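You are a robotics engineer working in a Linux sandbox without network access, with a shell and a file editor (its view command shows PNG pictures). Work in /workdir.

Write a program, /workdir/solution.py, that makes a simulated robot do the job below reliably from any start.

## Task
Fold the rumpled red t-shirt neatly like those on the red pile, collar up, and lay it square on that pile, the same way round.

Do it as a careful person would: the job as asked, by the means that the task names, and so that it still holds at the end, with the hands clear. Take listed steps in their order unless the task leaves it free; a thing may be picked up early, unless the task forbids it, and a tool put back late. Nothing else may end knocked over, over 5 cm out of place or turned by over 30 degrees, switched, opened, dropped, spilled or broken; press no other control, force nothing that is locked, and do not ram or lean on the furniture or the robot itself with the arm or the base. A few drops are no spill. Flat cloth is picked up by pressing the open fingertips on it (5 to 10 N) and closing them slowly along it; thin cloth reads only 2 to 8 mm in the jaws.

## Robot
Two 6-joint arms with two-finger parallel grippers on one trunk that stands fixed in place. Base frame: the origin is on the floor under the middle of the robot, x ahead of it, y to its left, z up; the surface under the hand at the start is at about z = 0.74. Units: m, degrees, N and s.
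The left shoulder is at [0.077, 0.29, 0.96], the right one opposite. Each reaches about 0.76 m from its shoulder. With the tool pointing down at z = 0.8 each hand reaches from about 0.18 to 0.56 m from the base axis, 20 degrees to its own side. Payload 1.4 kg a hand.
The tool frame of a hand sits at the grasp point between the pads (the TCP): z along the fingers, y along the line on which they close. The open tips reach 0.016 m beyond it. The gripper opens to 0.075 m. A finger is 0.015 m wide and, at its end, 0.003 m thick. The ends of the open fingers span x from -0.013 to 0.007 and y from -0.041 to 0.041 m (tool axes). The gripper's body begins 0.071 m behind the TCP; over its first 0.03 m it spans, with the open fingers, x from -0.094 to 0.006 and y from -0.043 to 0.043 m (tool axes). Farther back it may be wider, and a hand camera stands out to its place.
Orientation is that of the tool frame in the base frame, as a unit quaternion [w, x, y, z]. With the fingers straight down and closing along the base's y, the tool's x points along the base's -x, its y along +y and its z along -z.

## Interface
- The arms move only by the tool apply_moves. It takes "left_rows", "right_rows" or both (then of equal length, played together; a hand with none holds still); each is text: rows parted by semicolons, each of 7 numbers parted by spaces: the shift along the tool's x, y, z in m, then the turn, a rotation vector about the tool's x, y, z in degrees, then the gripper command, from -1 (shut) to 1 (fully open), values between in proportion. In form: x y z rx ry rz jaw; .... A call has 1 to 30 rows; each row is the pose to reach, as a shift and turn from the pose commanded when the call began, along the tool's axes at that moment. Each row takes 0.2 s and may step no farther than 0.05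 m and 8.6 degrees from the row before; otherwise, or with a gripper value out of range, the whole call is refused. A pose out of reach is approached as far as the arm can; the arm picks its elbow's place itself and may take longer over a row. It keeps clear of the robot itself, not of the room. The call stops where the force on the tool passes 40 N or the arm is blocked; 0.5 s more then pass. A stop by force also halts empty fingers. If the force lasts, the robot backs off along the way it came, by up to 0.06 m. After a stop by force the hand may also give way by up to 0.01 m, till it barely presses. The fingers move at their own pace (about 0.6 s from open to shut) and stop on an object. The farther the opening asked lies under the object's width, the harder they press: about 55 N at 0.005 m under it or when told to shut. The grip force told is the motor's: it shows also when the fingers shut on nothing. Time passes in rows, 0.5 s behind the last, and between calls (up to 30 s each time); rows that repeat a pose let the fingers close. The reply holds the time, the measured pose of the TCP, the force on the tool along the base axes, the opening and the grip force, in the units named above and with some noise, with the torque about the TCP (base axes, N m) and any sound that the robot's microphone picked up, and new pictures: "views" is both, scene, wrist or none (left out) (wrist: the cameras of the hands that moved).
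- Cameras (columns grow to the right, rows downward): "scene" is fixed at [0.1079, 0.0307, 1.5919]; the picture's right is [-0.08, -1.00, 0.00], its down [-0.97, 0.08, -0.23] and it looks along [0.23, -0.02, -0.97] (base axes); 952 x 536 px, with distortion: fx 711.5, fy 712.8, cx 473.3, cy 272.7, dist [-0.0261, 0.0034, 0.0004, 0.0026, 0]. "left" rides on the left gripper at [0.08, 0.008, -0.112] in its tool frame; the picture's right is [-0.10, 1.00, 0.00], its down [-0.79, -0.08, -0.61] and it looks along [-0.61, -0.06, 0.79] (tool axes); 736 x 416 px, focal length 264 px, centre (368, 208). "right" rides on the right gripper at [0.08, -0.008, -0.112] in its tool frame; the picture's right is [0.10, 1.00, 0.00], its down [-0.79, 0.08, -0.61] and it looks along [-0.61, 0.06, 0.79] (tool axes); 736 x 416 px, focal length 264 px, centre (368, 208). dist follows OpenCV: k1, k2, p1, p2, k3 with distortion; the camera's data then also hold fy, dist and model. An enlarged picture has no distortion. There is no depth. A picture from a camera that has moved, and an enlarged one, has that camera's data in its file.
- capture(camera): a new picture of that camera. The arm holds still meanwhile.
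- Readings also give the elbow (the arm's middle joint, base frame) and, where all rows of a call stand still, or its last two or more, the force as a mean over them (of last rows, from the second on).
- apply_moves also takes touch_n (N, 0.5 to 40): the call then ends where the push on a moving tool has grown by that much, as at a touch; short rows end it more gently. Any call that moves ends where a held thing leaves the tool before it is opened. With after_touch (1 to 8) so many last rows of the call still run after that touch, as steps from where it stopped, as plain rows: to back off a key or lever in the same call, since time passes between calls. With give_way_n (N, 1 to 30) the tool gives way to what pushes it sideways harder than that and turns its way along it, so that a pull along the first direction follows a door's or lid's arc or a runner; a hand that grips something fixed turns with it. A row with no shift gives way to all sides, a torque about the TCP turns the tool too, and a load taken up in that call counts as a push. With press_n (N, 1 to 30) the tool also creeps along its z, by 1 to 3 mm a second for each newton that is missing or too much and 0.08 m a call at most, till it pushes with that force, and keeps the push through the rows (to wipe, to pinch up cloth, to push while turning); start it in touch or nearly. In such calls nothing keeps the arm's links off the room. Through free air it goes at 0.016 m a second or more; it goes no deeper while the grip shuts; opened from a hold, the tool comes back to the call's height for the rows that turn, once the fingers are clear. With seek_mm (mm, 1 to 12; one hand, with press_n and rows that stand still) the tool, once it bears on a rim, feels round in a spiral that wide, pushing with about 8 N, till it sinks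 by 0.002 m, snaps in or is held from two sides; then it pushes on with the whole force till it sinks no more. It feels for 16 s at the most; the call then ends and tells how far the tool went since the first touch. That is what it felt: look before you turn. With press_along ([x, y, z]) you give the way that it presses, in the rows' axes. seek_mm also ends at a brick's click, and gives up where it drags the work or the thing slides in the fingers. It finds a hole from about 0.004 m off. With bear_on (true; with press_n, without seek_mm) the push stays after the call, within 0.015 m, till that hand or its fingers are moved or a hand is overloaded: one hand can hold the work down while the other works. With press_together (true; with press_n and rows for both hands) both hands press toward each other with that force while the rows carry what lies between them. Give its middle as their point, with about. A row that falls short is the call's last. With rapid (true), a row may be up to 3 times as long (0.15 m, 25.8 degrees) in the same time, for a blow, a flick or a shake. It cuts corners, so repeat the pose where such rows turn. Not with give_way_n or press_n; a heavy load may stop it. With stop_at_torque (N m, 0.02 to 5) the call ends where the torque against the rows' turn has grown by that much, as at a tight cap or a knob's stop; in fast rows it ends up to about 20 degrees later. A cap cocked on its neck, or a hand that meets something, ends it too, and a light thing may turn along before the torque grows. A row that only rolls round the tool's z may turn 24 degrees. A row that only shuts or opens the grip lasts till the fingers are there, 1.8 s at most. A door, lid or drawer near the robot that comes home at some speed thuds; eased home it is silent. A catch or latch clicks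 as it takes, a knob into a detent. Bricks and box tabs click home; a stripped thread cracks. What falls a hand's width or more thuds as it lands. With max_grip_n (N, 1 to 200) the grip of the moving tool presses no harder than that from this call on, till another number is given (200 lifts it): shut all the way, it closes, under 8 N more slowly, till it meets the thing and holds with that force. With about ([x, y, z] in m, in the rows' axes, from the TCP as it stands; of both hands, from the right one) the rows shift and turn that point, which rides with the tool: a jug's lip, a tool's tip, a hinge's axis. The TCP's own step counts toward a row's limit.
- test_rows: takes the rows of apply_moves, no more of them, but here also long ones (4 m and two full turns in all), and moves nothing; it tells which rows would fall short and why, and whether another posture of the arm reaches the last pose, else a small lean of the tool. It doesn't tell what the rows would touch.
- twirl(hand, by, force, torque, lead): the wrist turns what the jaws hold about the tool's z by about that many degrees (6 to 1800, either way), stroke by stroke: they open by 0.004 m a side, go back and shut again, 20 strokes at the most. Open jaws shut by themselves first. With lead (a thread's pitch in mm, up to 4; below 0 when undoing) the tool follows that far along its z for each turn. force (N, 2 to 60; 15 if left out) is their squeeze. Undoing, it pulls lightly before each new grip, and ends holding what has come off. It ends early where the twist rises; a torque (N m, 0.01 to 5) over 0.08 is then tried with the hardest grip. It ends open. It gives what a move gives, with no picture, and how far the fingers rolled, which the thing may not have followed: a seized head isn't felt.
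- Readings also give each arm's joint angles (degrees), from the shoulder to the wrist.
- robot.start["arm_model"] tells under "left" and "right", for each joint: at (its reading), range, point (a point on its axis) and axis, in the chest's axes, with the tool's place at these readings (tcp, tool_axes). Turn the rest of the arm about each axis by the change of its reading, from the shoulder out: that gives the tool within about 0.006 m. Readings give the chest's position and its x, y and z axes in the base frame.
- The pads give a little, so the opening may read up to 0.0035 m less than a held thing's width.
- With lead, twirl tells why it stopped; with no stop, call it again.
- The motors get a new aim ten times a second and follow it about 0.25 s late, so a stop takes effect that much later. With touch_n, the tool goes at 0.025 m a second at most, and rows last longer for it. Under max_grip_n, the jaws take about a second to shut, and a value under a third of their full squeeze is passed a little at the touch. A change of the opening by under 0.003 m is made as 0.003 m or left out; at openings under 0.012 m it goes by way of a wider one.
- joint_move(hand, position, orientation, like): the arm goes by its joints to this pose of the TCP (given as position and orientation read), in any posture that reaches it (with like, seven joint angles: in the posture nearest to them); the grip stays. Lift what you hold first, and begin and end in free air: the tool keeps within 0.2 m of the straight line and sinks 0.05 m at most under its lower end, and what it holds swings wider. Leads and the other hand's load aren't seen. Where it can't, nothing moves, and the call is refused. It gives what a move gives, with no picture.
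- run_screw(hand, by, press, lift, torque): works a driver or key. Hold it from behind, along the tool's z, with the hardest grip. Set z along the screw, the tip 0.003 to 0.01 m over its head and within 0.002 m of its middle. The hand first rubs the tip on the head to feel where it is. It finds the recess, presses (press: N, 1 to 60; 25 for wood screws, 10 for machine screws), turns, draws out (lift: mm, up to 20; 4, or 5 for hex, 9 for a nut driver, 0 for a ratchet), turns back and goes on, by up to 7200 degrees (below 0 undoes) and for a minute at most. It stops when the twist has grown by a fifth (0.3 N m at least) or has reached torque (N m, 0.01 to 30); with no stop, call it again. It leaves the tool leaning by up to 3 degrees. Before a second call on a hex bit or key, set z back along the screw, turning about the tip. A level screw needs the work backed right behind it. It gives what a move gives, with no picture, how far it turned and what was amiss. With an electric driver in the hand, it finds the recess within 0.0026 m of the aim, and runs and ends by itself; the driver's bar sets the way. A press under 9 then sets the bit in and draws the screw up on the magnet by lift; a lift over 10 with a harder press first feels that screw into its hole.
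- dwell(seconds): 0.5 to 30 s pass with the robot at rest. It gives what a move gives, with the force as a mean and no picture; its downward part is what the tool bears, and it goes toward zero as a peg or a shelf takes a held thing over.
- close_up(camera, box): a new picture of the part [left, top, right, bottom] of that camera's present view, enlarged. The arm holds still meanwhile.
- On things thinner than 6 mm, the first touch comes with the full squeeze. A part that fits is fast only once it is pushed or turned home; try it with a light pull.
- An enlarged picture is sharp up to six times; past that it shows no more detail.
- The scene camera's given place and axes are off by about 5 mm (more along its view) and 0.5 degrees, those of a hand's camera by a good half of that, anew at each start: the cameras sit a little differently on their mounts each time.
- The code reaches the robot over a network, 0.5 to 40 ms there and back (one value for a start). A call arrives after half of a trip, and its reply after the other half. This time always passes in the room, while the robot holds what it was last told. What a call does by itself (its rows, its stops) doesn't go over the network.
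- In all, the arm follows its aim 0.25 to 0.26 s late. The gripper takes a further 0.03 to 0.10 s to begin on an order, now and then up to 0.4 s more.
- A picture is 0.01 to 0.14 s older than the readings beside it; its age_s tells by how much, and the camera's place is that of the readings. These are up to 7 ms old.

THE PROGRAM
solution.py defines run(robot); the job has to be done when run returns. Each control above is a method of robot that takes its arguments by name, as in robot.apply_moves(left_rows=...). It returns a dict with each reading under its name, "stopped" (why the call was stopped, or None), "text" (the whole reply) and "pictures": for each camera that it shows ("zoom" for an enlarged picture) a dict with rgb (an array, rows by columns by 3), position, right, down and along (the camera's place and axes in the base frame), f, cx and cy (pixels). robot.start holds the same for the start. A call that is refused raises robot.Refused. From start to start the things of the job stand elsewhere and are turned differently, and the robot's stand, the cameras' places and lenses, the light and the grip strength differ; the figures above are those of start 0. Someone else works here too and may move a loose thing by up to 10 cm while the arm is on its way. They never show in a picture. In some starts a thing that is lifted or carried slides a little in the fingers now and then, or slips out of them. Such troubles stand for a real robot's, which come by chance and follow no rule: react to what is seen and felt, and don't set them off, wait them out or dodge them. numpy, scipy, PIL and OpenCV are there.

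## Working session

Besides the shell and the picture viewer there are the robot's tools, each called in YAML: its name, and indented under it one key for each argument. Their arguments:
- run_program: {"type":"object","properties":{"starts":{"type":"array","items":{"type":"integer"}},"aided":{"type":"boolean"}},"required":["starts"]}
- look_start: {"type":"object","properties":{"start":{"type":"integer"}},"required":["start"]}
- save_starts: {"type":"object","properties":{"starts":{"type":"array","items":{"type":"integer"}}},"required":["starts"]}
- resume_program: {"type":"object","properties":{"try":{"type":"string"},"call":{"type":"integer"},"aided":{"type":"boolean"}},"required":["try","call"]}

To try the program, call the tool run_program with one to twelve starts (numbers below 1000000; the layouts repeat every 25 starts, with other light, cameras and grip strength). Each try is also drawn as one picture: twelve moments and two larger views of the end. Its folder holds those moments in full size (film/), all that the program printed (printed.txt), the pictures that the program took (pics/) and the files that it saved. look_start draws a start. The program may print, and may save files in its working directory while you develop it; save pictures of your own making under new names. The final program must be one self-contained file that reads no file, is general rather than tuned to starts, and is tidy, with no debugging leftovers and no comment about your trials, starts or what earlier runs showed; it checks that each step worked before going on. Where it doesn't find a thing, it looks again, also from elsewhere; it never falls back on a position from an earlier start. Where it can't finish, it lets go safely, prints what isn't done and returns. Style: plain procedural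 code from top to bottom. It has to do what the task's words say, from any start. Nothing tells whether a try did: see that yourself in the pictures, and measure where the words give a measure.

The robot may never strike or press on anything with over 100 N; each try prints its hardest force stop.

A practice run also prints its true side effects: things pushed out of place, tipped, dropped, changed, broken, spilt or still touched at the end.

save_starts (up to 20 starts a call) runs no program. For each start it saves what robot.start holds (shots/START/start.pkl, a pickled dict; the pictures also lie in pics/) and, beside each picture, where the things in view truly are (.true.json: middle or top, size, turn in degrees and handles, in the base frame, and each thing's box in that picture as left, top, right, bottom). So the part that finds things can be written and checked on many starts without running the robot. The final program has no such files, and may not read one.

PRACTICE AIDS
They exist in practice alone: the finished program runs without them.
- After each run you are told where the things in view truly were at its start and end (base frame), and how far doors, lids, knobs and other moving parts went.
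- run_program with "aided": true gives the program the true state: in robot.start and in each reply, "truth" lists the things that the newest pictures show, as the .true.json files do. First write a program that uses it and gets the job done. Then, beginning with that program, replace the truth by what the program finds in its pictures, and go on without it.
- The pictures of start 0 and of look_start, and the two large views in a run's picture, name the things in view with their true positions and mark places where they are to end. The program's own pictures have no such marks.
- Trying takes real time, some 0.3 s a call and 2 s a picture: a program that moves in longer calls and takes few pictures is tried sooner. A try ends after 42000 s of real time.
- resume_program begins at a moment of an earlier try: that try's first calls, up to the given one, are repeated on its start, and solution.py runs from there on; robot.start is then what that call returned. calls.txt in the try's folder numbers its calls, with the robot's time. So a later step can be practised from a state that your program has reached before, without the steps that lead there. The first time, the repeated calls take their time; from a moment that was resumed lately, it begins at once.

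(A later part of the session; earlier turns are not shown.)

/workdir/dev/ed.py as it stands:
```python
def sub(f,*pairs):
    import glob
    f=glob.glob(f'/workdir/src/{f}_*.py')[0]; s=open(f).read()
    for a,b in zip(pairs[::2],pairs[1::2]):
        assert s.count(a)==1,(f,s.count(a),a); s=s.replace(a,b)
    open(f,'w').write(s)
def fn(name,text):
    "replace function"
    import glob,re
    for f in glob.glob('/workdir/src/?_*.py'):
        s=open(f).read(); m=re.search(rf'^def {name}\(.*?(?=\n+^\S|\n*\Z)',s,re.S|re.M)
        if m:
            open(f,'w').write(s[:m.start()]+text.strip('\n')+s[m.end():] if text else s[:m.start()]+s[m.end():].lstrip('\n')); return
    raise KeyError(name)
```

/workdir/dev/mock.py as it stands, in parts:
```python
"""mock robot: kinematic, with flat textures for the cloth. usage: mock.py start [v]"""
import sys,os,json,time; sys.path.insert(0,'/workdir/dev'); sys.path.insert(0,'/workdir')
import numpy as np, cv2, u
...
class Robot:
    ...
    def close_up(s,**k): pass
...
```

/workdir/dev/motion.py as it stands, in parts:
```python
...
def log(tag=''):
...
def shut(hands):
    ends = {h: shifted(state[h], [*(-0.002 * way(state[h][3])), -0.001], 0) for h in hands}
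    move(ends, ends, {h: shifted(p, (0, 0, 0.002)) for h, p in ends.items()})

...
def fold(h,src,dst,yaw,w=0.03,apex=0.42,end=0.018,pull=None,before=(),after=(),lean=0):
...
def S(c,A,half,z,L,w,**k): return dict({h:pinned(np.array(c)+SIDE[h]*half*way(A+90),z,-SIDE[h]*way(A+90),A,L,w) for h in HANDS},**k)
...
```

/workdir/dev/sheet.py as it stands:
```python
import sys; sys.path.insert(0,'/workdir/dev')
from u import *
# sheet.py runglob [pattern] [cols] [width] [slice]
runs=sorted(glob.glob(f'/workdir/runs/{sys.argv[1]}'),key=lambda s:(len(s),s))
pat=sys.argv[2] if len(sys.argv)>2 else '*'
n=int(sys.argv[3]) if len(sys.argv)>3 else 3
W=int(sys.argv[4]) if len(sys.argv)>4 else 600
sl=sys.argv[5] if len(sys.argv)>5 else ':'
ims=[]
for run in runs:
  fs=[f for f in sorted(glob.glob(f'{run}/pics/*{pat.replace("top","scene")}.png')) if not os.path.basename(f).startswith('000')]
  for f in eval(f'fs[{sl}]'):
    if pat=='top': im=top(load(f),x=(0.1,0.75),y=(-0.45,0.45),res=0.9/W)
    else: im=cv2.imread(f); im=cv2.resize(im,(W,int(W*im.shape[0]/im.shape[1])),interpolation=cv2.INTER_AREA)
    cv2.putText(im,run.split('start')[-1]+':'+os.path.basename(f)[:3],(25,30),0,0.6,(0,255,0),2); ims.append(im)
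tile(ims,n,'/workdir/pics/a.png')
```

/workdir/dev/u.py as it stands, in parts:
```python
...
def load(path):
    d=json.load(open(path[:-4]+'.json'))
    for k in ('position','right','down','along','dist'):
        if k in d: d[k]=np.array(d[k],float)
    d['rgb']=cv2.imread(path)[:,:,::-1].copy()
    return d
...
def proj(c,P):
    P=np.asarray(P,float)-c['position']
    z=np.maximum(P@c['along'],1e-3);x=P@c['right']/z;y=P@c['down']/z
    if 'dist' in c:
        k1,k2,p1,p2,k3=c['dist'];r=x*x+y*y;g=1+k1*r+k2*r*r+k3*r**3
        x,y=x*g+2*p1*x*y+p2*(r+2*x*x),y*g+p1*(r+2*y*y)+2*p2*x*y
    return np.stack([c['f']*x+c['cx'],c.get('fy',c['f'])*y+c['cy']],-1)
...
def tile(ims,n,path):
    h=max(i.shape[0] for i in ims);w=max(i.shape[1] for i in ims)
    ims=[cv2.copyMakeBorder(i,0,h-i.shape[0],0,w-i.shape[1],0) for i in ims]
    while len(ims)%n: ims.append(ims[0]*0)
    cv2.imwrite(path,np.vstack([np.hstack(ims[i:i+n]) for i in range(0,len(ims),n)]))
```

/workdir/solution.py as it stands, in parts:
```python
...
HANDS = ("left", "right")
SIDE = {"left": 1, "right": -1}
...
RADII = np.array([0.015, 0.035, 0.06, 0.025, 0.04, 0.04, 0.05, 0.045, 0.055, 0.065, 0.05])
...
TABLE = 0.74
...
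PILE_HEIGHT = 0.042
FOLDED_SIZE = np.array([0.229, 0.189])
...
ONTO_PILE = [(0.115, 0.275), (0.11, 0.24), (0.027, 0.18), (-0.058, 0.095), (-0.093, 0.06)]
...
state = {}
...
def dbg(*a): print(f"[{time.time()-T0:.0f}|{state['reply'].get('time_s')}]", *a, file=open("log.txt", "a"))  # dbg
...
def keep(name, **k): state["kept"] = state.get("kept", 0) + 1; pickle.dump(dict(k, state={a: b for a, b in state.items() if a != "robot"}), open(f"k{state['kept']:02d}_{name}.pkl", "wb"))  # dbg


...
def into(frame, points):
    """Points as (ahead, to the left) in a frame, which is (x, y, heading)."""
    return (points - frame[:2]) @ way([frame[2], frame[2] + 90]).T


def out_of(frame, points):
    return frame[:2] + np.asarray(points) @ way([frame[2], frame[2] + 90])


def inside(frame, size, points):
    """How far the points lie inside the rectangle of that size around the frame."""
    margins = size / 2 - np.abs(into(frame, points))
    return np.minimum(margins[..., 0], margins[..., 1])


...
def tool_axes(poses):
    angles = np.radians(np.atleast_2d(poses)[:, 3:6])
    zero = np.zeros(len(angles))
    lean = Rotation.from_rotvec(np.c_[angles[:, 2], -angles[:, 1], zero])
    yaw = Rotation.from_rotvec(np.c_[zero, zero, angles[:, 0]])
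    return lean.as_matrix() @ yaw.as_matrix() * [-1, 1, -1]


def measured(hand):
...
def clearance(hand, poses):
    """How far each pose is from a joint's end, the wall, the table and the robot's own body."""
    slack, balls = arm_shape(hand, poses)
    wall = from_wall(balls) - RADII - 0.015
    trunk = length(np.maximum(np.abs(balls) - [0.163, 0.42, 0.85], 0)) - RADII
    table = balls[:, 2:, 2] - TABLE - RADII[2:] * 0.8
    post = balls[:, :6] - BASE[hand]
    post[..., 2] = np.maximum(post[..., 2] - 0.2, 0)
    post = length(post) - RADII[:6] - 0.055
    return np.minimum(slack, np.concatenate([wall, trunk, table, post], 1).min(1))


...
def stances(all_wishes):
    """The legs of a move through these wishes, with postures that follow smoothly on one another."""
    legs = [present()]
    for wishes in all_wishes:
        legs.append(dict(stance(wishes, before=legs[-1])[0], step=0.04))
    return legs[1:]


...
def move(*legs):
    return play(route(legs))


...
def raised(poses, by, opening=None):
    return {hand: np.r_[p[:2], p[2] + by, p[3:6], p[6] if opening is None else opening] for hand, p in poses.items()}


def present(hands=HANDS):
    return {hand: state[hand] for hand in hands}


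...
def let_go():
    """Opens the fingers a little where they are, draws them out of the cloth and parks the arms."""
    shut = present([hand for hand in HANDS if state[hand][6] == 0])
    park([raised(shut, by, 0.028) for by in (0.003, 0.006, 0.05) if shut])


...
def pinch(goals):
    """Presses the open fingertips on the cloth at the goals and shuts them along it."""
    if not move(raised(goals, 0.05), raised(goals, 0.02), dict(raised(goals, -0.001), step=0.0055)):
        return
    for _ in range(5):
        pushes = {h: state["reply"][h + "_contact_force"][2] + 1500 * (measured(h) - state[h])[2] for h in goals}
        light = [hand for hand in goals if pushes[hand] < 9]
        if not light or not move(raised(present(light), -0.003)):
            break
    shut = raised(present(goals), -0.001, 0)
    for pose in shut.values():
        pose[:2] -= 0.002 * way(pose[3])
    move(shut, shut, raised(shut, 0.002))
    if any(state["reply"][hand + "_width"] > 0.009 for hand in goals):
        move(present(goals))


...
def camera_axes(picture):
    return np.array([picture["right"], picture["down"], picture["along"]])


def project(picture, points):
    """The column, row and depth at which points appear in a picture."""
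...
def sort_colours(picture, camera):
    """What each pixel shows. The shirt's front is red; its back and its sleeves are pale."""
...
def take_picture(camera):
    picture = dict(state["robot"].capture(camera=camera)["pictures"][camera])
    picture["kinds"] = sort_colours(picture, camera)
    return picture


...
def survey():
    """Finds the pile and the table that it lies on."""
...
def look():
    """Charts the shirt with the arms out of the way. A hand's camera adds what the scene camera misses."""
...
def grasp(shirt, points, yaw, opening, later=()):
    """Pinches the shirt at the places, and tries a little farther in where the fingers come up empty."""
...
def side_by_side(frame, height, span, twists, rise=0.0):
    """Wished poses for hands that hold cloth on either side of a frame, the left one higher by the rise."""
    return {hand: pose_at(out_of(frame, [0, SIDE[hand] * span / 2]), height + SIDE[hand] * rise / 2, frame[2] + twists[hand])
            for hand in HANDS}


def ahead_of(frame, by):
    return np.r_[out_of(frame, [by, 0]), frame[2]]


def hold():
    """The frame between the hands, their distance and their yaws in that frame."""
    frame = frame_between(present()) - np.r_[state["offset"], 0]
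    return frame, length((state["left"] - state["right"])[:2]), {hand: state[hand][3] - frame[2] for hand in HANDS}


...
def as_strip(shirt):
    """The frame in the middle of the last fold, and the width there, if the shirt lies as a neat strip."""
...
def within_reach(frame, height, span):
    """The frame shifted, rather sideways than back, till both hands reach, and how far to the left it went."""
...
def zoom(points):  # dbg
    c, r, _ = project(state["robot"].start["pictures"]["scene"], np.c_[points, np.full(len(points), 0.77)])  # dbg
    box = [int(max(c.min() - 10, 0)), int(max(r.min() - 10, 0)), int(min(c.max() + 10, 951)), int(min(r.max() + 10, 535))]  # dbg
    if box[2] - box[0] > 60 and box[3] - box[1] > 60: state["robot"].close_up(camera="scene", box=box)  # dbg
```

View /workdir/pics/a.png

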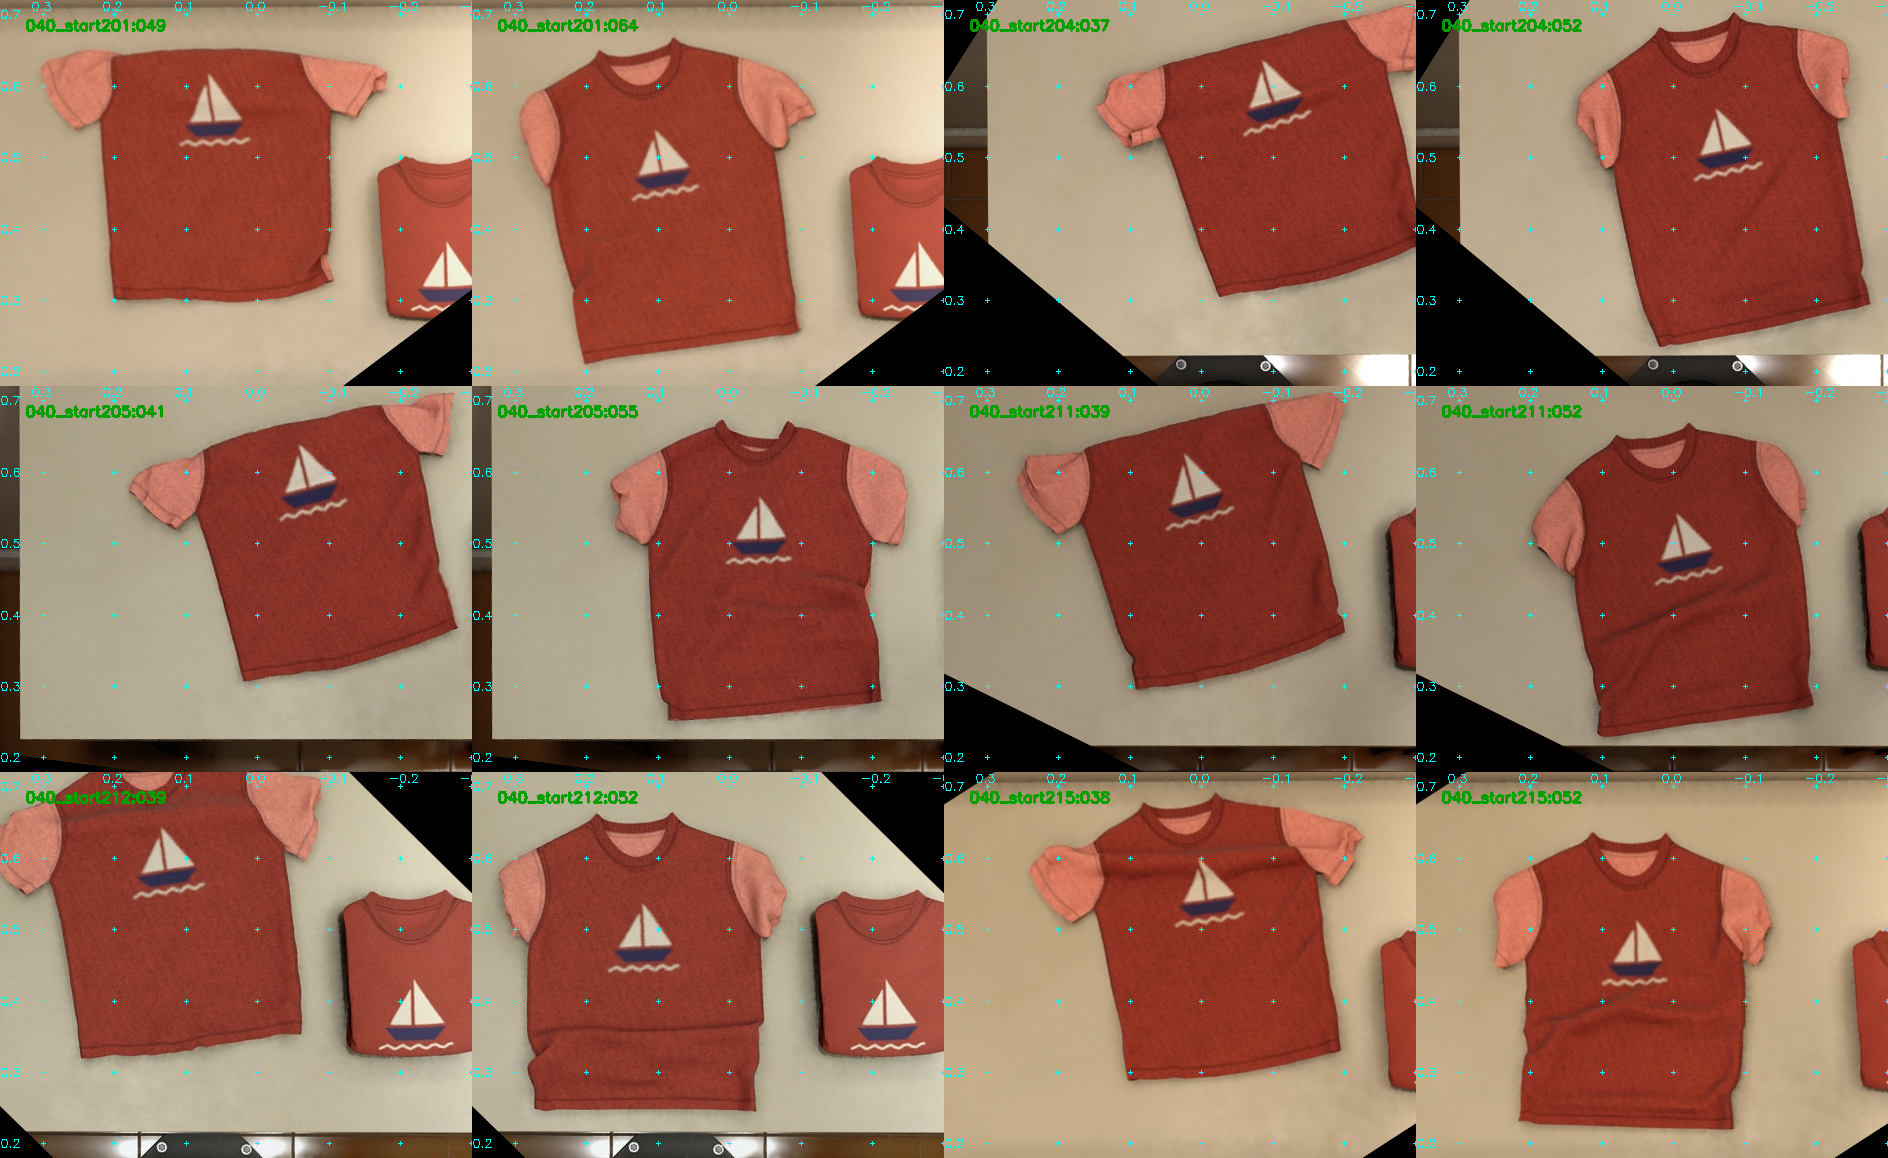

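```bash
cd /workdir; cat > dev/fin.py <<'EOF'
import sys; sys.path.insert(0,'/workdir/dev'); sys.path.insert(0,'/workdir')
from u import *
import solution as S
def view(p,fr,z,L=0.17,W=0.16,res=0.001,s0=0):
    s,t=np.meshgrid(np.arange(L,-L,-res)+s0,np.arange(W,-W,-res),indexing='ij')
    uv=proj(p,np.dstack([S.out_of(fr,np.dstack([s,t])),s*0+z])).astype(np.float32)
    return cv2.remap(p['rgb'][:,:,::-1].copy(),uv[...,0],uv[...,1],cv2.INTER_LINEAR)
def boxes(im):
    c=np.array(im.shape[1::-1])/2
    for g,col in ((0,(0,255,0)),(25,(255,128,0))):
        h=np.array([94.5+g,114.5+g]); cv2.rectangle(im,tuple((c-h).astype(int)),tuple((c+h).astype(int)),col,1)
    return im
if __name__=='__main__':
  ims=[]
  for run in sorted(glob.glob(f'/workdir/runs/{sys.argv[1]}')):
    ks=sorted(glob.glob(run+'/k*final.pkl')); zs=sorted(glob.glob(f'{run}/pics/*zoom.png'))
    for k in ks:
        d=pickle.load(open(k,'rb')); fr=d['state']['pile'].copy(); fr[2]=round(fr[2]/45)*45+1
        row=[boxes(view(d.get('zoom') or load(zs[-1]),fr,0.792))]
        if d.get('strip zoom'): row.insert(0,cv2.resize(view(d['strip zoom'],d['fold'],0.75,0.255,0.12,0.0015),(160,340)))
        if len(sys.argv)>3: row.append(boxes(view(d['after'],fr,0.792)))
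        im=np.hstack(row); cv2.putText(im,run.split('/')[-1][:3]+':'+run.split('start')[-1],(5,18),0,0.55,(0,0,0),2); ims.append(im)
  tile(ims,int(sys.argv[2]) if len(sys.argv)>2 else 4,'/workdir/pics/a.png')
EOF
python3 dev/fin.py '040_*' 3 w
```

```text
(no output)
```

View /workdir/pics/a.png

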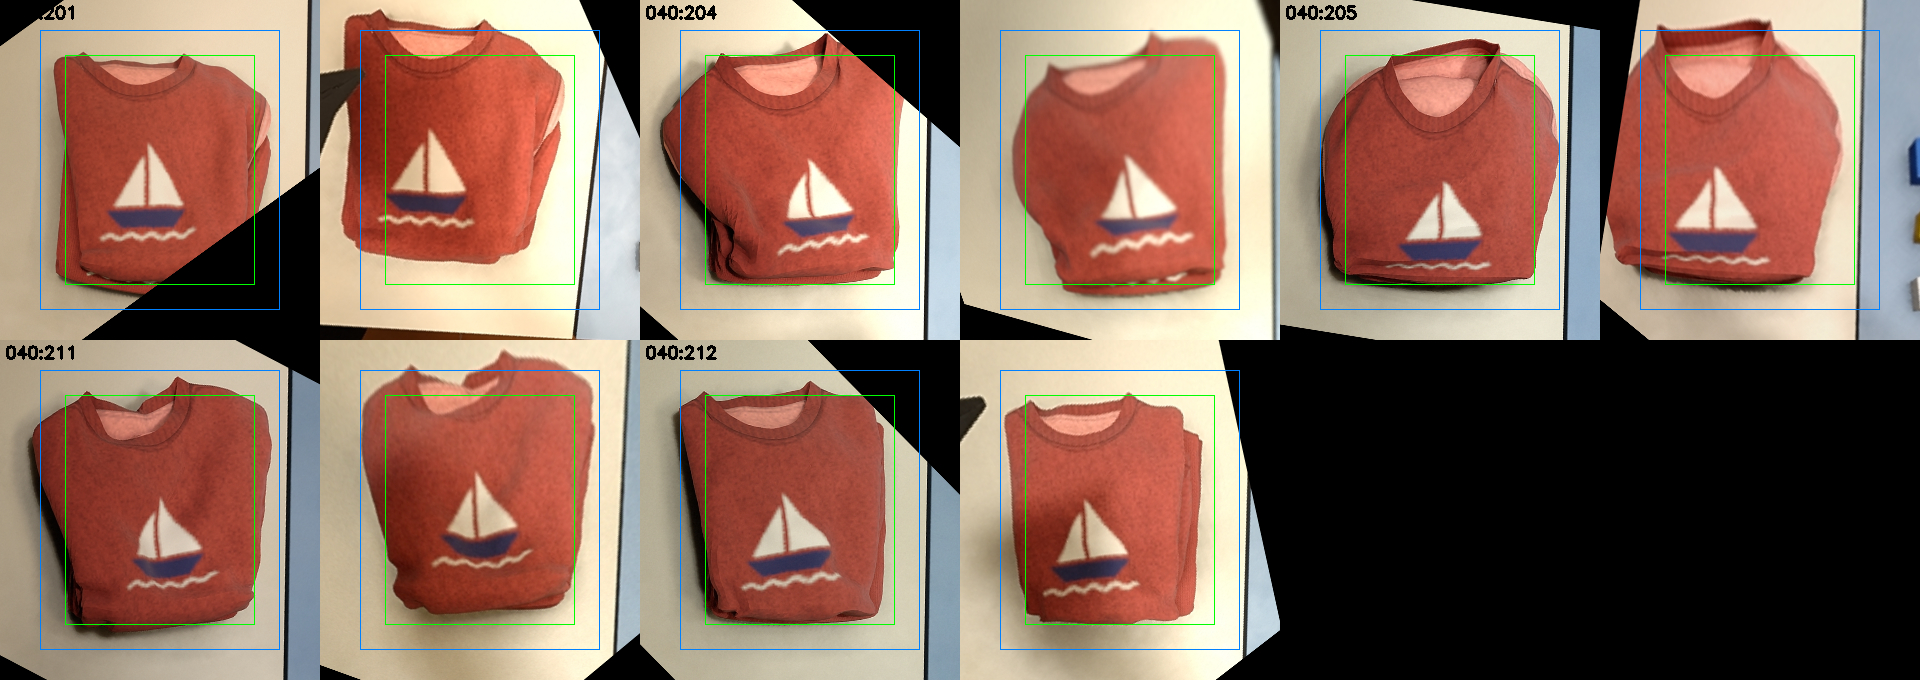

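```bash
cd /workdir; for s in 201 212 204 211 205; do echo $s; grep -A14 'ONTO' runs/040_start$s/log.txt | grep -v -E 'stance|register|legs|ONTO' | head -5| sed 's/array//g; s/  */ /g' | cut -c1-250; done; for r in 038 039 031 026; do echo $r; grep -v truth runs/${r}_start100/log.txt | tail -9 | sed 's/array//g; s/  */ /g'| cut -c1-200; done; sed -n '/^def run/,$p' runs/038_start100/solution.py | cut -c1-250; tail -22 runs/040_start211/calls.txt | cut -c1-150
```

```text
201
[1713|114.1] |l [0.409 0.139 0.801] [-72. -0. -0.] e=[ 1. -1. 1.] F=[-5.3, 3.1, 1.1] w=0.0484 |r [ 0.476 -0.068 0.801] [-72. 0. 0.] e=[1. 2. 1.] F=[-2.6, -2.2, 1.1] w=0.0501 
[1749|116.6] |l [0.423 0.098 0.742] [-72. 3. -9.] e=[1. 1. 3.] F=[1.0, 0.2, 5.1] w=0.0484 |r [ 0.465 -0.026 0.747] [-72. -8. 25.] e=[1. 2. 8.] F=[1.5, 1.6, 9.5] w=0.0498 
[1793|118.0] |l [0.423 0.099 0.742] [-72. 3. -10.] e=[ 1. -0. 2.] F=[0.7, -1.3, 4.9] w=0.005 |r [ 0.463 -0.022 0.746] [-72. -8. 25.] e=[-1. 4. 6.] F=[-5.9, -1.3, 5.5] w=0.0036 
[1901|121.7] |l [ 0.497 -0.179 1.013] [-90. 30. -50.] e=[-3. -1. -2.] F=[-8.5, 8.6, -4.2] w=0.0048 |r [ 0.5 -0.31 1.015] [-90. 20. 40.] e=[-1. -1. 0.] F=[-6.8, 4.3, -2.2] w=0.0034 
[1954|124.5] |l [ 0.294 -0.179 0.803] [-90. 1. -21.] e=[2. 0. 3.] F=[-1.3, 1.6, 1.0] w=0.0048 |r [ 0.294 -0.311 0.801] [-90. 0. 40.] e=[ 1. -0. 1.] F=[-1.0, 2.4, 3.2] w=0.0034 
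212
[1687|100.1] |l [0.438 0.18 0.802] [-68. -0. -0.] e=[-0. 0. 2.] F=[3.3, -2.4, 1.2] w=0.0483 |r [ 0.518 -0.022 0.801] [-83. -0. 10.] e=[-0. 3. 1.] F=[-1.4, -0.9, 1.6] w=0.0498 
[1718|102.3] |l [0.454 0.139 0.743] [-69. 6. -14.] e=[1. 0. 4.] F=[-0.4, -0.2, 8.3] w=0.0483 |r [0.501 0.023 0.747] [-83. -3. 26.] e=[0. 5. 8.] F=[0.1, -0.9, 5.8] w=0.0498 
[1758|103.5] |l [0.454 0.139 0.744] [-69. 6. -14.] e=[ 2. -1. 4.] F=[4.4, -1.1, 5.2] w=0.0067 |r [0.5 0.026 0.747] [-83. -3. 27.] e=[-0. 6. 7.] F=[-8.7, -2.8, 5.7] w=0.0053 
[1872|107.2] |l [ 0.538 -0.122 1.013] [-88. 30. -50.] e=[-3. 1. -2.] F=[-10.3, 8.6, -3.8] w=0.0065 |r [ 0.542 -0.245 1.013] [-104. 20. 40.] e=[-2. 1. -2.] F=[7.2, -3.2, 0.8] w=0.004 
[1941|109.9] |l [ 0.337 -0.131 0.801] [-89. 1. -30.] e=[ 4. -2. 1.] F=[5.5, -5.6, 0.3] w=0.0063 |r [ 0.338 -0.251 0.803] [-104. 10. 40.] e=[2. 0. 3.] F=[2.2, 0.6, 2.7] w=0.004 
204
[1723|98.3] |l [0.395 0.021 0.801] [-49. 0. -10.] e=[ 0. -0. 1.] F=[-0.9, -0.2, 1.8] w=0.0493 |r [ 0.538 -0.144 0.802] [131. -0. 0.] e=[-0. 2. 2.] F=[1.4, 0.0, 1.2] w=0.05 
[1756|100.5] |l [ 0.42 -0.011 0.747] [-49. 17. -20.] e=[ 3. -3. 8.] F=[-1.7, 2.0, 13.9] w=0.0493 |r [ 0.516 -0.118 0.744] [131. -10. 11.] e=[-0. 0. 5.] F=[2.1, 0.8, 8.2] w=0.05 
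[1787|101.7] |l [ 0.423 -0.015 0.748] [-49. 18. -21.] e=[ 7. -9. 8.] F=[-3.6, 3.0, 8.5] w=0.0048 |r [ 0.52 -0.116 0.744] [131. -9. 12.] e=[3. 3. 4.] F=[0.7, 1.6, 6.0] w=0.004 
[1914|106.8] |l [ 0.536 -0.305 0.987] [-133. 30. -80.] e=[-1. 1. -1.] F=[-10.6, 11.7, 0.6] w=0.0036 |r [ 0.543 -0.441 1.04 ] [92. 20. -9.] e=[-1. 3. -2.] F=[-10.5, 2.0, -5.7] w=0.0036 
[2023|112.2] |l [ 0.34 -0.389 0.811] [-118. 12. -72.] e=[ 7. -3. 11.] F=[2.6, -4.0, 1.4] w=0.0034 |r [ 0.342 -0.533 0.801] [ 77. -19. 10.] e=[2. 0. 1.] F=[0.7, 0.3, 1.3] w=0.0034 
211
[1761|99.4] |l [0.429 0.09 0.8 ] [-68. 0. -0.] e=[-1. -0. 0.] F=[-0.7, 1.0, 2.0] w=0.0497 |r [ 0.513 -0.114 0.8 ] [-68. 0. 10.] e=[-0. -0. 0.] F=[5.0, 1.1, 0.1] w=0.0499 
[1793|101.5] |l [0.443 0.06 0.743] [-68. 4. -9.] e=[1. 0. 4.] F=[-3.1, 2.0, 6.2] w=0.0497 |r [ 0.498 -0.085 0.745] [-68. -7. 19.] e=[-1. 2. 6.] F=[-1.6, 0.3, 5.5] w=0.0499 
[1834|102.8] |l [0.444 0.059 0.743] [-68. 4. -9.] e=[ 3. -2. 3.] F=[5.5, -3.1, 4.3] w=0.0051 |r [ 0.498 -0.081 0.745] [-68. -8. 20.] e=[-1. 4. 5.] F=[-7.9, -0.9, 3.9] w=0.0053 
[1939|107.1] |l [ 0.542 -0.27 1.01 ] [-101. 39. -69.] e=[-3. 1. -5.] F=[-9.5, 10.8, -1.5] w=0.0042 |r [ 0.548 -0.418 1.016] [-87. 29. 21.] e=[-2. 4. 1.] F=[-7.5, 5.9, -3.9] w=0.0042 
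[1995|109.9] |l [ 0.339 -0.278 0.803] [-87. 11. -40.] e=[ 2. -0. 3.] F=[2.9, -5.2, 0.5] w=0.004 |r [ 0.343 -0.428 0.801] [-87. 0. 30.] e=[2. 1. 1.] F=[4.4, -3.6, -1.8] w=0.004 
205
[2033|124.5] |l [0.432 0.061 0.799] [-56. -0. -0.] e=[-2. -0. -1.] F=[7.0, -5.4, -0.6] w=0.0489 |r [ 0.558 -0.12 0.8 ] [124. 0. 10.] e=[ 1. 1. -0.] F=[-10.8, -4.8, 0.8] w=0.0501 
[2054|127.1] |l [0.457 0.03 0.752] [-57. 21. -32.] e=[ 10. -11. 13.] F=[-0.9, 1.4, 16.0] w=0.0489 |r [ 0.54 -0.097 0.74 ] [124. 0. -0.] e=[ 1. -0. 1.] F=[-7.5, -3.3, 1.5] w=0.0501 
[2065|127.8] |r [ 0.541 -0.097 0.739] [124. 0. 0.] e=[ 1. -0. 3.] F=[-1.1, 0.1, 2.6] w=0.0501 
[2077|128.5] |r [ 0.541 -0.097 0.739] [124. 0. -0.] e=[ 1. -0. 6.] F=[8.0, 4.3, 4.2] w=0.0501 
[2102|129.8] |l [0.459 0.028 0.754] [-57. 22. -33.] e=[ 13. -15. 14.] F=[1.3, -0.9, 9.2] w=0.004 |r [ 0.544 -0.099 0.738] [124. 1. -0.] e=[ 2. -1. 4.] F=[-7.2, -4.2, 3.5] w=0.0035 
038
 !! arms -0.003
[53] t=81.9 lr | [0.375 0.093 0.752] [-32. 35. -21.] e=[ 9. -7. 9.] F=[-5.3, 2.9, 15.4] w=0.0502 | [0.484 0.031 0.751] [-31. 8. 7.] e=[2. 2. 8.] F=[9.1, 3.0, 6.9] w=0.0509 
 !! arms -0.003
[106] t=83.2 lr | [0.372 0.09 0.753] [-33. 35. -23.] e=[ 8. -11. 9.] F=[0.3, -2.7, 2.8] w=0.0065 | [0.487 0.041 0.751] [-34. 9. 9.] e=[ 6. 10. 7.] F=[7.4, 3.1, 3.2] w=0.0051 
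 !! arms -0.004
[159] t=85.2 lr | [0.364 0.099 0.988] [-31. 33. -19.] e=[-2. -1. -2.] F=[-0.1, 1.2, -3.4] w=0.0063 | [0.482 0.029 0.989] [-31. 19. 15.] e=[-0. -1. -1.] F=[-8.9, -5.4, -4.3] w=0.0042 
 !! arms -0.001
[313] t=90.8 lr | [ 0.255 -0.234 0.805] [-90. 1. -41.] e=[ 5. -5. 5.] F=[4.5, -5.9, 1.5] w=0.0045 | [ 0.252 -0.365 0.801] [-90. 1. 15.] e=[2. 0. 1.] F=[3.4, -1.3, -1.0] w=0.0041 
[350] t=93.9 lr | [0.4 0.099 0.989] [-60. 9. -5.] e=[ 0. -1. -1.] F=[-6.4, 3.4, -3.3] w=0.0302 | [ 0.3 -0.599 0.99 ] [-90. 6. -8.] e=[0. 1. 0.] F=[4.6, -6.8, 3.1] w=0.0299 
039
 span 0.393 0.383
[397] t=73.9 lr | [0.58 0.125 0.76 ] [36. 29. -1.] e=[-3. -3. 2.] F=[-1.2, -0.7, 0.9] w=0.0032 | [ 0.328 -0.155 0.758] [36. 0. -0.] e=[1. 2. 0.] F=[-2.2, -0.9, 1.3] w=0.0034 
[442] t=77.4 lr | [0.252 0.45 0.89 ] [-0. -0. -0.] e=[2. 0. 0.] F=[2.2, 0.4, -0.7] w=0.0312 | [ 0.3 -0.33 0.911] [ 0. -0. -0.] e=[-0. 0. 1.] F=[1.7, -0.3, -1.9] w=0.0284 
strip 50.571250415980515 [0.40469647 0.02263133] 0.08595758560975943 0.44181823984914204 [0.151, 0.161, 0.171, 0.162, 0.161]
[485] t=81.5 lr | [0.359 0.058 0.751] [-40. 31. -26.] e=[ 7. -8. 8.] F=[-3.1, 2.1, 9.4] w=0.049 | [ 0.455 -0.02 0.747] [-39. -8. 6.] e=[-2. 1. 4.] F=[-4.2, -1.0, 5.0] w=0.0494 
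[525] t=82.7 lr | [0.358 0.058 0.752] [-39. 31. -26.] e=[ 7. -9. 8.] F=[-2.6, 1.1, 6.4] w=0.0044 | [ 0.454 -0.016 0.746] [-40. -8. 7.] e=[-2. 4. 2.] F=[-6.2, -4.1, 3.3] w=0.0051 
[593] t=85.3 lr | [0.353 0.065 0.993] [-40. 42. -36.] e=[ 1. -1. 3.] F=[0.8, -1.5, -1.9] w=0.0044 | [ 0.453 -0.019 0.988] [-40. -0. 30.] e=[-4. 1. -2.] F=[5.8, 2.5, 1.5] w=0.0045 
[711] t=90.4 lr | [ 0.241 -0.234 0.81 ] [-80. 10. -56.] e=[ 1. -5. 10.] F=[-0.3, -1.1, 4.4] w=0.0044 | [ 0.242 -0.361 0.804] [-90. 0. 21.] e=[2. 4. 4.] F=[0.6, 0.2, 2.7] w=0.0045 
[772] t=93.8 lr | [0.4 0.099 0.991] [-60. 9. -6.] e=[ 0. -1. 1.] F=[-6.0, 4.7, -3.6] w=0.0304 | [ 0.302 -0.599 0.993] [-90. 6. -8.] e=[2. 1. 3.] F=[-4.8, 6.7, -4.6] w=0.0305 
031
[33] t=82.6 lr | [0.353 0.1 0.744] [59. 3. -2.] e=[-1. -1. 2.] F=[1.2, 0.1, 4.8] w=0.0621 | [0.489 0.021 0.749] [59. 9. 11.] e=[0. 1. 6.] F=[8.0, 6.1, 6.0] w=0.0616 
[89] t=84.6 lr | [0.381 0.082 0.747] [ 59. 19. -12.] e=[ 1. -3. 1.] F=[1.4, -1.7, 3.6] w=0.0036 | [0.465 0.036 0.75 ] [59. -3. 24.] e=[3. 1. 4.] F=[8.7, 5.0, 2.9] w=0.0035 
[157] t=87.4 lr | [0.377 0.086 1.006] [ 59. 42. -25.] e=[-3. 1. -4.] F=[0.3, 0.5, -3.7] w=0.0036 | [0.462 0.035 1.007] [59. -5. 57.] e=[ 0. -1. -3.] F=[-2.1, -0.1, -1.4] w=0.0034 
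[248] t=91.6 lr | [ 0.489 -0.25 1.034] [ 1. 18. -73.] e=[-1. -1. -6.] F=[7.5, -6.9, 0.8] w=0.0036 | [ 0.49 -0.345 1.04 ] [ 0. 29. 47.] e=[-0. -0. -0.] F=[4.2, -3.4, 2.3] w=0.0034 
[340] t=94.9 lr | [ 0.242 -0.252 0.807] [ -0. 0. -51.] e=[ 2. -3. 1.] F=[2.8, -4.9, -0.5] w=0.0036 | [ 0.241 -0.345 0.806] [-0. 0. 50.] e=[1. 0. 0.] F=[2.4, -3.0, -1.1] w=0.0034 
[401] t=98.7 lr | [0.4 0.099 0.989] [-30. 9. -5.] e=[-0. -1. -1.] F=[-7.1, 3.7, -3.4] w=0.0305 | [ 0.3 -0.599 0.989] [ 0. 6. -7.] e=[-0. 1. -1.] F=[-0.4, 0.4, -2.4] w=0.0306 
026
[14] t=85.9 lr | [0.337 0.111 0.783] [ 57. 46. -30.] e=[-1. -0. 1.] F=[2.0, -0.6, 4.8] w=0.0435 | [0.508 0.001 0.783] [57. -5. 58.] e=[ 0. -0. 1.] F=[-6.5, -0.8, 1.2] w=0.0462 
[20] t=88.3 lr | [0.34 0.108 0.768] [ 57. 47. -31.] e=[ 1. -3. 7.] F=[-3.3, 3.9, 7.6] w=0.046 | [0.506 0.002 0.763] [57. -5. 58.] e=[-1. 1. 2.] F=[-6.3, -1.9, 4.4] w=0.0461 
[43] t=91.6 lr | [0.383 0.081 0.772] [ 57. 46. -30.] e=[-1. -1. 1.] F=[-0.2, 0.7, -0.1] w=0.0462 | [0.463 0.031 0.767] [ 57. -19. 52.] e=[2. 0. 1.] F=[-3.2, -1.4, 1.4] w=0.0462 
[79] t=93.3 lr | [0.376 0.085 0.759] [ 57. 47. -31.] e=[ 2. -3. 5.] F=[0.2, -0.6, 3.8] w=0.0032 | [0.467 0.028 0.757] [ 56. -16. 56.] e=[-5. 4. 9.] F=[10.2, 3.8, 1.0] w=0.0044 
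[154] t=96.5 lr | [0.371 0.089 1.009] [ 57. 54. -35.] e=[-2. 1. -2.] F=[0.6, -1.5, -4.7] w=0.0032 | [0.472 0.022 1.008] [ 56. -11. 69.] e=[-0. -1. -3.] F=[0.2, 1.2, -3.4] w=0.0044 
[232] t=100.7 lr | [ 0.467 -0.239 1.044] [ 0. 9. -72.] e=[-3. -1. 3.] F=[-11.2, 8.3, -1.9] w=0.0031 | [ 0.47 -0.356 1.041] [ 0. 35. 55.] e=[-0. 0. -1.] F=[-3.8, 4.5, -3.3] w=0.0043 
[317] t=104.4 lr | [ 0.224 -0.241 0.815] [ -1. -2. -57.] e=[-1. -3. 7.] F=[-3.1, 5.1, 3.6] w=0.003 | [ 0.226 -0.355 0.808] [-0. 1. 60.] e=[1. 1. 1.] F=[-1.0, 2.5, 2.4] w=0.0042 
[365] t=108.6 lr | [0.399 0.1 0.992] [-30. 9. -6.] e=[-1. -0. 2.] F=[-3.1, 1.8, -3.1] w=0.031 | [ 0.299 -0.599 0.99 ] [-0. 6. -8.] e=[-1. 1. 0.] F=[-6.4, 6.4, -3.6] w=0.0311 
def run(robot):
    init(robot); A=59
    mid=np.array([0.424,0.065]); b=0.068
    G=T(mid,A,b,0.004,38,0,0.05)
    for h in HANDS: print(h,leaned(h,G[h],want=0.004))
    touch(G,[T(mid,A,0.09,0.13,38,0,0.05)]); snap('left'); snap('right'); shut(HANDS); snap('left'); snap('right')
    if min(state['reply'][h+'_width'] for h in HANDS)<0.001: return
    move(T(mid,A,b,0.05,38,0,0),T(mid,A,b,0.25,38,0,0)); snap('left'); snap('right'); snap()
    y=-0.297
    move(T([0.44,-0.1],25,b,0.28,38,5,0),T([0.47,y],0,b,0.28,60,15,0),T([0.47,y],0,b,0.25,60,15,0,rows=2),T([0.29,y],0,b,0.085,40,15,0,step=0.035),T([0.25,y],0,b,0.06,40,15,0))
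    move(T([0.25,y],0,b,0.066,40,15,0.03,rows=2),T([0.25,y],0,0.09,0.11,40,15,0.03,rows=2),dict(left=aloft('left',[0.4,0.1],0.25,-60,0.03),right=aloft('right',[0.3,-0.6],0.25,-90,0.03))); snap()
    robot.close_up(camera='scene',box=[500,140,880,410])
50 82.7 s apply_moves
51 83.4 s apply_moves
52 87.8 s apply_moves
53 91.6 s apply_moves
54 91.6 s capture
55 91.8 s close_up
56 94.0 s apply_moves
57 94.0 s capture
58 96.2 s apply_moves
59 96.2 s capture
60 99.4 s apply_moves
61 99.4 s capture
62 99.5 s capture
63 101.5 s apply_moves
64 102.8 s apply_moves
65 107.1 s apply_moves
66 109.9 s apply_moves
67 114.4 s apply_moves
68 114.4 s capture
69 114.5 s close_up
70 117.9 s apply_moves
71 117.9 s capture
```

```bash
cd /workdir; cat > /tmp/e.py <<'EOF'
import sys; sys.path.insert(0,'/workdir/dev')
from ed import *
sub('b','''    table = balls[:, 2:, 2] - TABLE - RADII[2:] * 0.8
''','''    table = balls[:, 2:, 2] - TABLE - RADII[2:] * 0.8
    if "pile" in state:
        beside = np.maximum(-inside(state["pile"], FOLDED_SIZE, balls[:, 2:, :2] - state["offset"]), 0)
        table = np.minimum(table, np.hypot(beside, balls[:, 2:, 2] - TABLE - PILE_HEIGHT) - RADII[2:])
''','the wall, the table and the robot','the wall, the table, the pile and the robot')
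sub('c','''    move(shut, shut, raised(shut, 0.002))
''','''    rows = state.get("rows", 1)  # dbg
    move(*[{h: state[h] + (shut[h] - state[h]) * k / rows for h in shut} for k in range(1, rows + 1)], shut, raised(shut, 0.002))
''')
EOF
python3 /tmp/e.py
cat > dev/exp_head.py <<'EOF'

def resume(robot, n, pkl=None):
    st = pickle.load(open(f"/workdir/shots/{n}/start.pkl", "rb"))
    state.update(robot=robot, reply=st, offset=np.zeros(2), doubt=0.015, misfits=0, mounts={}, round=0)
    for hand in HANDS:
        state[hand] = measured(hand)
        picture, axes = st["pictures"][hand], tool_axes(state[hand])[0]
        state["mounts"][hand] = (picture["position"] - state[hand][:3]) @ axes, camera_axes(picture) @ axes, picture["f"]
    if pkl: state.update(pickle.load(open("/workdir/runs/" + pkl, "rb"))["state"])
    state["reply"] = robot.start
    for hand in HANDS: state[hand] = measured(hand)
    if not pkl: survey()
def finish(**k):
    take_picture("scene")
    keep("final", zoom=zoom(out_of(state["pile"], [(a, b) for a in (-0.15, 0.15) for b in (-0.14, 0.14)])), **k)
def zoom(points):
    c, r, _ = project(state["scene"], np.c_[points, np.full(len(points), 0.77)])
    box = [int(max(c.min() - 10, 0)), int(max(r.min() - 10, 0)), int(min(c.max() + 10, 951)), int(min(r.max() + 10, 535))]
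    if box[2] - box[0] > 60 and box[3] - box[1] > 60: return dict(state["robot"].close_up(camera="scene", box=box)["pictures"]["zoom"])
EOF
python3 - <<'EOF'
import sys; sys.path.insert(0,'/workdir/dev')
from ed import *
sub('d','''    picture["kinds"] = sort_colours(picture, camera)
''','''    picture["kinds"] = sort_colours(picture, camera)
    if camera == "scene": state["scene"] = {k: v for k, v in picture.items() if k not in ("rgb", "kinds")}  # dbg
''')
EOF
cat > dev/x.sh <<'EOF'
#!/bin/bash
cd /workdir; (cat src/?_*.py; echo; cat dev/exp_head.py /tmp/x.py) > solution.py; python3 -c "import solution"
EOF
chmod +x dev/x.sh
cat > /tmp/x.py <<'EOF'
def lay2(shirt, fold, width, pile, inset, opening, more=12, widen=0):
    points = {hand: out_of(fold, [0, SIDE[hand] * (width / 2 - inset)]) for hand in HANDS}
    span = width - 2 * inset
    path = [(*within_reach(ahead_of(pile, ahead), height, span), height) for ahead, height in ONTO_PILE]
    if not grasp(shirt, points, fold[2] + 90, opening, [(frame, height, span) for frame, _, height in (path[0], path[-1])]):
        return False
    take_picture("left"); take_picture("right")
    start, _, twists = hold()
    span += widen
    leans = {hand: into(np.r_[0, 0, start[2]], state[hand][4:6]) - [0, SIDE[hand] * more] for hand in HANDS}
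    all_wishes = []
    for frame, aside, height in [(start, 0, 0.26), ((start + path[0][0]) / 2, 0, 0.29)] + path:
        tilt = np.arcsin(np.clip(aside / 0.21, -0.5, 0.5)) * (height > 0.15)
        wishes = side_by_side(frame, height, span * np.cos(tilt), twists, -span * np.sin(tilt))
        for hand in HANDS:
            wishes[hand][4:6] = out_of(np.r_[0, 0, frame[2]], leans[hand] - [0, np.degrees(tilt)])
        all_wishes.append(wishes)
    legs = [raised(present(), 0.044), *stances(all_wishes)]
    for hand in HANDS: dbg("   legs", *[leg[hand][3:6].round().astype(int) for leg in legs])
    return move(*legs[:4]) and all(map(holds, HANDS)) and move(*legs[3:])
def run(robot):
    resume(robot, 0)
    shirt = look(); fold, width = as_strip(shirt)
    state["rows"] = 5
    lay2(shirt, fold, width, state["pile"], 0.012, 0.075)
    let_go(); finish()
EOF
dev/x.sh; cp /tmp/x.py /tmp/x0.py
```

```text
(no output)
```

resume_program:
  try: "030_start100"
  call: 38

```text
start 100: the program ran to its end; ended at 107 s after 15 calls; force stops 0; side effects: none; picture: runs/041_start100/film.png
truly, at the start (base frame, m): red t-shirt middle [0.372, 0.009, 0.762], its own corners (two of the hem, then the upper outer ends) [[0.334, -0.031, 0.743], [0.374, 0.016, 0.742], [0.426, -0.036, 0.741], [0.289, 0.1, 0.741]], the middle of its top edge [0.402, 0.059, 0.742], 22% lying open; folded red t-shirt middle [0.333, -0.297, 0.771], turned -89.0 degrees; folded red t-shirt middle [0.344, -0.304, 0.75], turned -91.0 degrees; balancer pack middle [0.385, -0.547, 0.749], turned -86.0 degrees; fuse pack middle [0.305, -0.547, 0.748], turned -95.0 degrees; bolt pack middle [0.23, -0.547, 0.748], turned -83.0 degrees
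truly, at the end (base frame, m): red t-shirt middle [0.329, -0.293, 0.796], its own corners (two of the hem, then the upper outer ends) [[0.4, -0.237, 0.786], [0.394, -0.36, 0.783], [0.389, -0.28, 0.799], [0.422, -0.29, 0.783]], the middle of its top edge [0.442, -0.319, 0.783], 30% lying open; bolt pack middle [0.23, -0.547, 0.748], turned -83.0 degrees; flat card box right front ear middle [0.191, -0.72, 0.741], turned to -0.0 degrees (shut 90.0, open 0.0); fuse pack middle [0.305, -0.547, 0.748], turned -95.0 degrees; flat card box inner wall middle [0.31, -0.657, 0.741], turned to -0.0 degrees (shut 90.0, open 0.0); flat card box wall top middle [0.31, -0.688, 0.741], turned to -0.0 degrees (shut 90.0, open 0.0); flat card box front wall middle [0.31, -0.719, 0.741], turned to -0.0 degrees (shut 90.0, open 0.0); balancer pack middle [0.385, -0.547, 0.749], turned -86.0 degrees; flat card box right side middle [0.191, -0.82, 0.741], turned to -0.0 degrees (shut 90.0, open 0.0); flat card box middle [0.31, -0.82, 0.741], turned -180.0 degrees; folded red t-shirt middle [0.333, -0.297, 0.771], turned -89.0 degrees; flat card box left front ear middle [0.429, -0.72, 0.741], turned to -0.0 degrees (shut 90.0, open 0.0); folded red t-shirt middle [0.344, -0.304, 0.75], turned -91.0 degrees; flat card box right back ear middle [0.191, -0.92, 0.741], turned to 0.0 degrees (shut 90.0, open 0.0); flat card box left side middle [0.429, -0.82, 0.741], turned to -0.0 degrees (shut 90.0, open 0.0); flat card box back wall middle [0.31, -0.922, 0.741], turned to -0.0 degrees (shut 90.0, open 0.0)
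truly, parts that move: flat card box inner wall turns from 90 (shut) to 0 (open) degrees: -0 at the start, -0 to -0 on the way, -0 at the end; flat card box right front ear turns from 90 (shut) to 0 (open) degrees: -0 at the start, -0 to -0 on the way, -0 at the end; flat card box wall top turns from 90 (shut) to 0 (open) degrees: -0 at the start, -0 to -0 on the way, -0 at the end; flat card box front wall turns from 90 (shut) to 0 (open) degrees: -0 at the start, -0 to -0 on the way, -0 at the end; flat card box right side turns from 90 (shut) to 0 (open) degrees: -0 at the start, -0 to -0 on the way, -0 at the end; flat card box left front ear turns from 90 (shut) to 0 (open) degrees: -0 at the start, -0 to -0 on the way, -0 at the end; flat card box right back ear turns from 90 (shut) to 0 (open) degrees: 0 at the start, 0 to 0 on the way, 0 at the end; flat card box left side turns from 90 (shut) to 0 (open) degrees: -0 at the start, -0 to -0 on the way, -0 at the end
```

```bash
cd /workdir; cat > dev/l.sh <<'EOF'
#!/bin/bash
cd /workdir; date; d=$(ls runs | tail -1 | cut -c1-3); for r in runs/${d}_*; do echo $r; tail -${1:-20} $r/log.txt | sed 's/array//g; s/  */ /g' | cut -c1-210; done
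EOF
chmod +x dev/l.sh; dev/l.sh; python3 dev/sheet.py '041_*' '*' 4 490 '2:'
```

```text
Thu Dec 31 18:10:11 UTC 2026
runs/041_start100
[1798|79.7] |l [0.2 0.56 0.961] [-0. 0. 0.] e=[-0. -0. 1.] F=[0.4, -0.7, 1.0] w=0.0342 |r [ 0.139 -0.581 0.961] [-4. -0. -0.] e=[-1. -1. 1.] F=[-1.2, 0.4, -0.7] w=0.0339 
[1800|79.7] pile [ 0.338 -0.296 2.892] table [0.396 0.001 0.892] [-0.063 -0.296]
[1804|79.7] strip? [ 0.441 0.09 59.603] [ 0.441 0.09 54.071] widths [0.163 0.167 0.172 0.174 0.178 0.181 0.18 0.181 0.18 0.181 0.181 0.179] ends [-0.249 0.182] neck [ 0.156 -0.009] []
[1805|79.7] stance {'left': ([-30., 30., -18.]), 'right': ([150., -0., 0.])} [(25, 20), (25, 20), (3, 1), (5, 3)]
[1828|84.5] |l [0.321 0.107 0.802] [-31. 20. -0.] e=[-0. -0. 2.] F=[0.0, -0.1, 3.5] w=0.0726 |r [ 0.511 -0.004 0.8 ] [149. 10. 0.] e=[-0. 0. 0.] F=[-7.5, -6.9, 2.5] w=0.075 
[1829|84.5] register left offset [-0.003 -0.014 0. ] [ 0.4 -0. 3.1] fit 0.97
[1831|84.5] register right offset [0.002 0.006 0.001] [-0.5 -0.5 2.7] fit 0.58
[1870|86.8] |l [0.353 0.071 0.75 ] [-30. 33. -20.] e=[ 12. -10. 11.] F=[-4.8, 2.1, 14.7] w=0.0726 |r [0.488 0.018 0.744] [150. 1. 0.] e=[1. 1. 5.] F=[4.0, 4.1, 6.4] w=0.0748 
[2068|94.8] |l [0.355 0.07 0.751] [-30. 34. -20.] e=[ 16. -12. 11.] F=[0.8, -0.4, 3.5] w=0.0072 |r [0.493 0.02 0.744] [150. 1. 1.] e=[5. 4. 4.] F=[4.3, 5.2, 4.1] w=0.0063 
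[2073|94.8] legs [-30 30 -18] [-30 40 -20] [-62 30 -40] [-94 10 -60] [-94 10 -60] [-94 0 -50] [-94 0 -50] [-94 0 -50]
[2073|94.8] legs [150 0 0] [150 10 20] [118 10 20] [86 10 0] [86 10 10] [86 0 10] [86 0 10] [86 0 10]
[2155|99.3] |l [ 0.447 -0.217 1.015] [-93. 10. -60.] e=[-1. -2. -0.] F=[-8.0, 7.3, -4.0] w=0.0066 |r [ 0.456 -0.371 1.015] [87. 10. 0.] e=[-0. 2. -0.] F=[7.0, -0.1, 2.8] w=0.0036 
[2208|102.0] |l [ 0.244 -0.231 0.805] [-94. 1. -51.] e=[ 3. -5. 5.] F=[1.9, -0.1, 3.4] w=0.0066 |r [ 0.25 -0.382 0.801] [87. 0. 10.] e=[2. 2. 1.] F=[2.8, -0.3, -0.5] w=0.0036 
[2277|106.7] |l [0.198 0.559 0.959] [-8. -0. 0.] e=[-2. -1. -1.] F=[-2.2, -2.7, -2.1] w=0.0335 |r [ 0.139 -0.579 0.961] [-4. 0. 0.] e=[-1. 1. 1.] F=[-1.4, 2.5, 0.5] w=0.0335 
```

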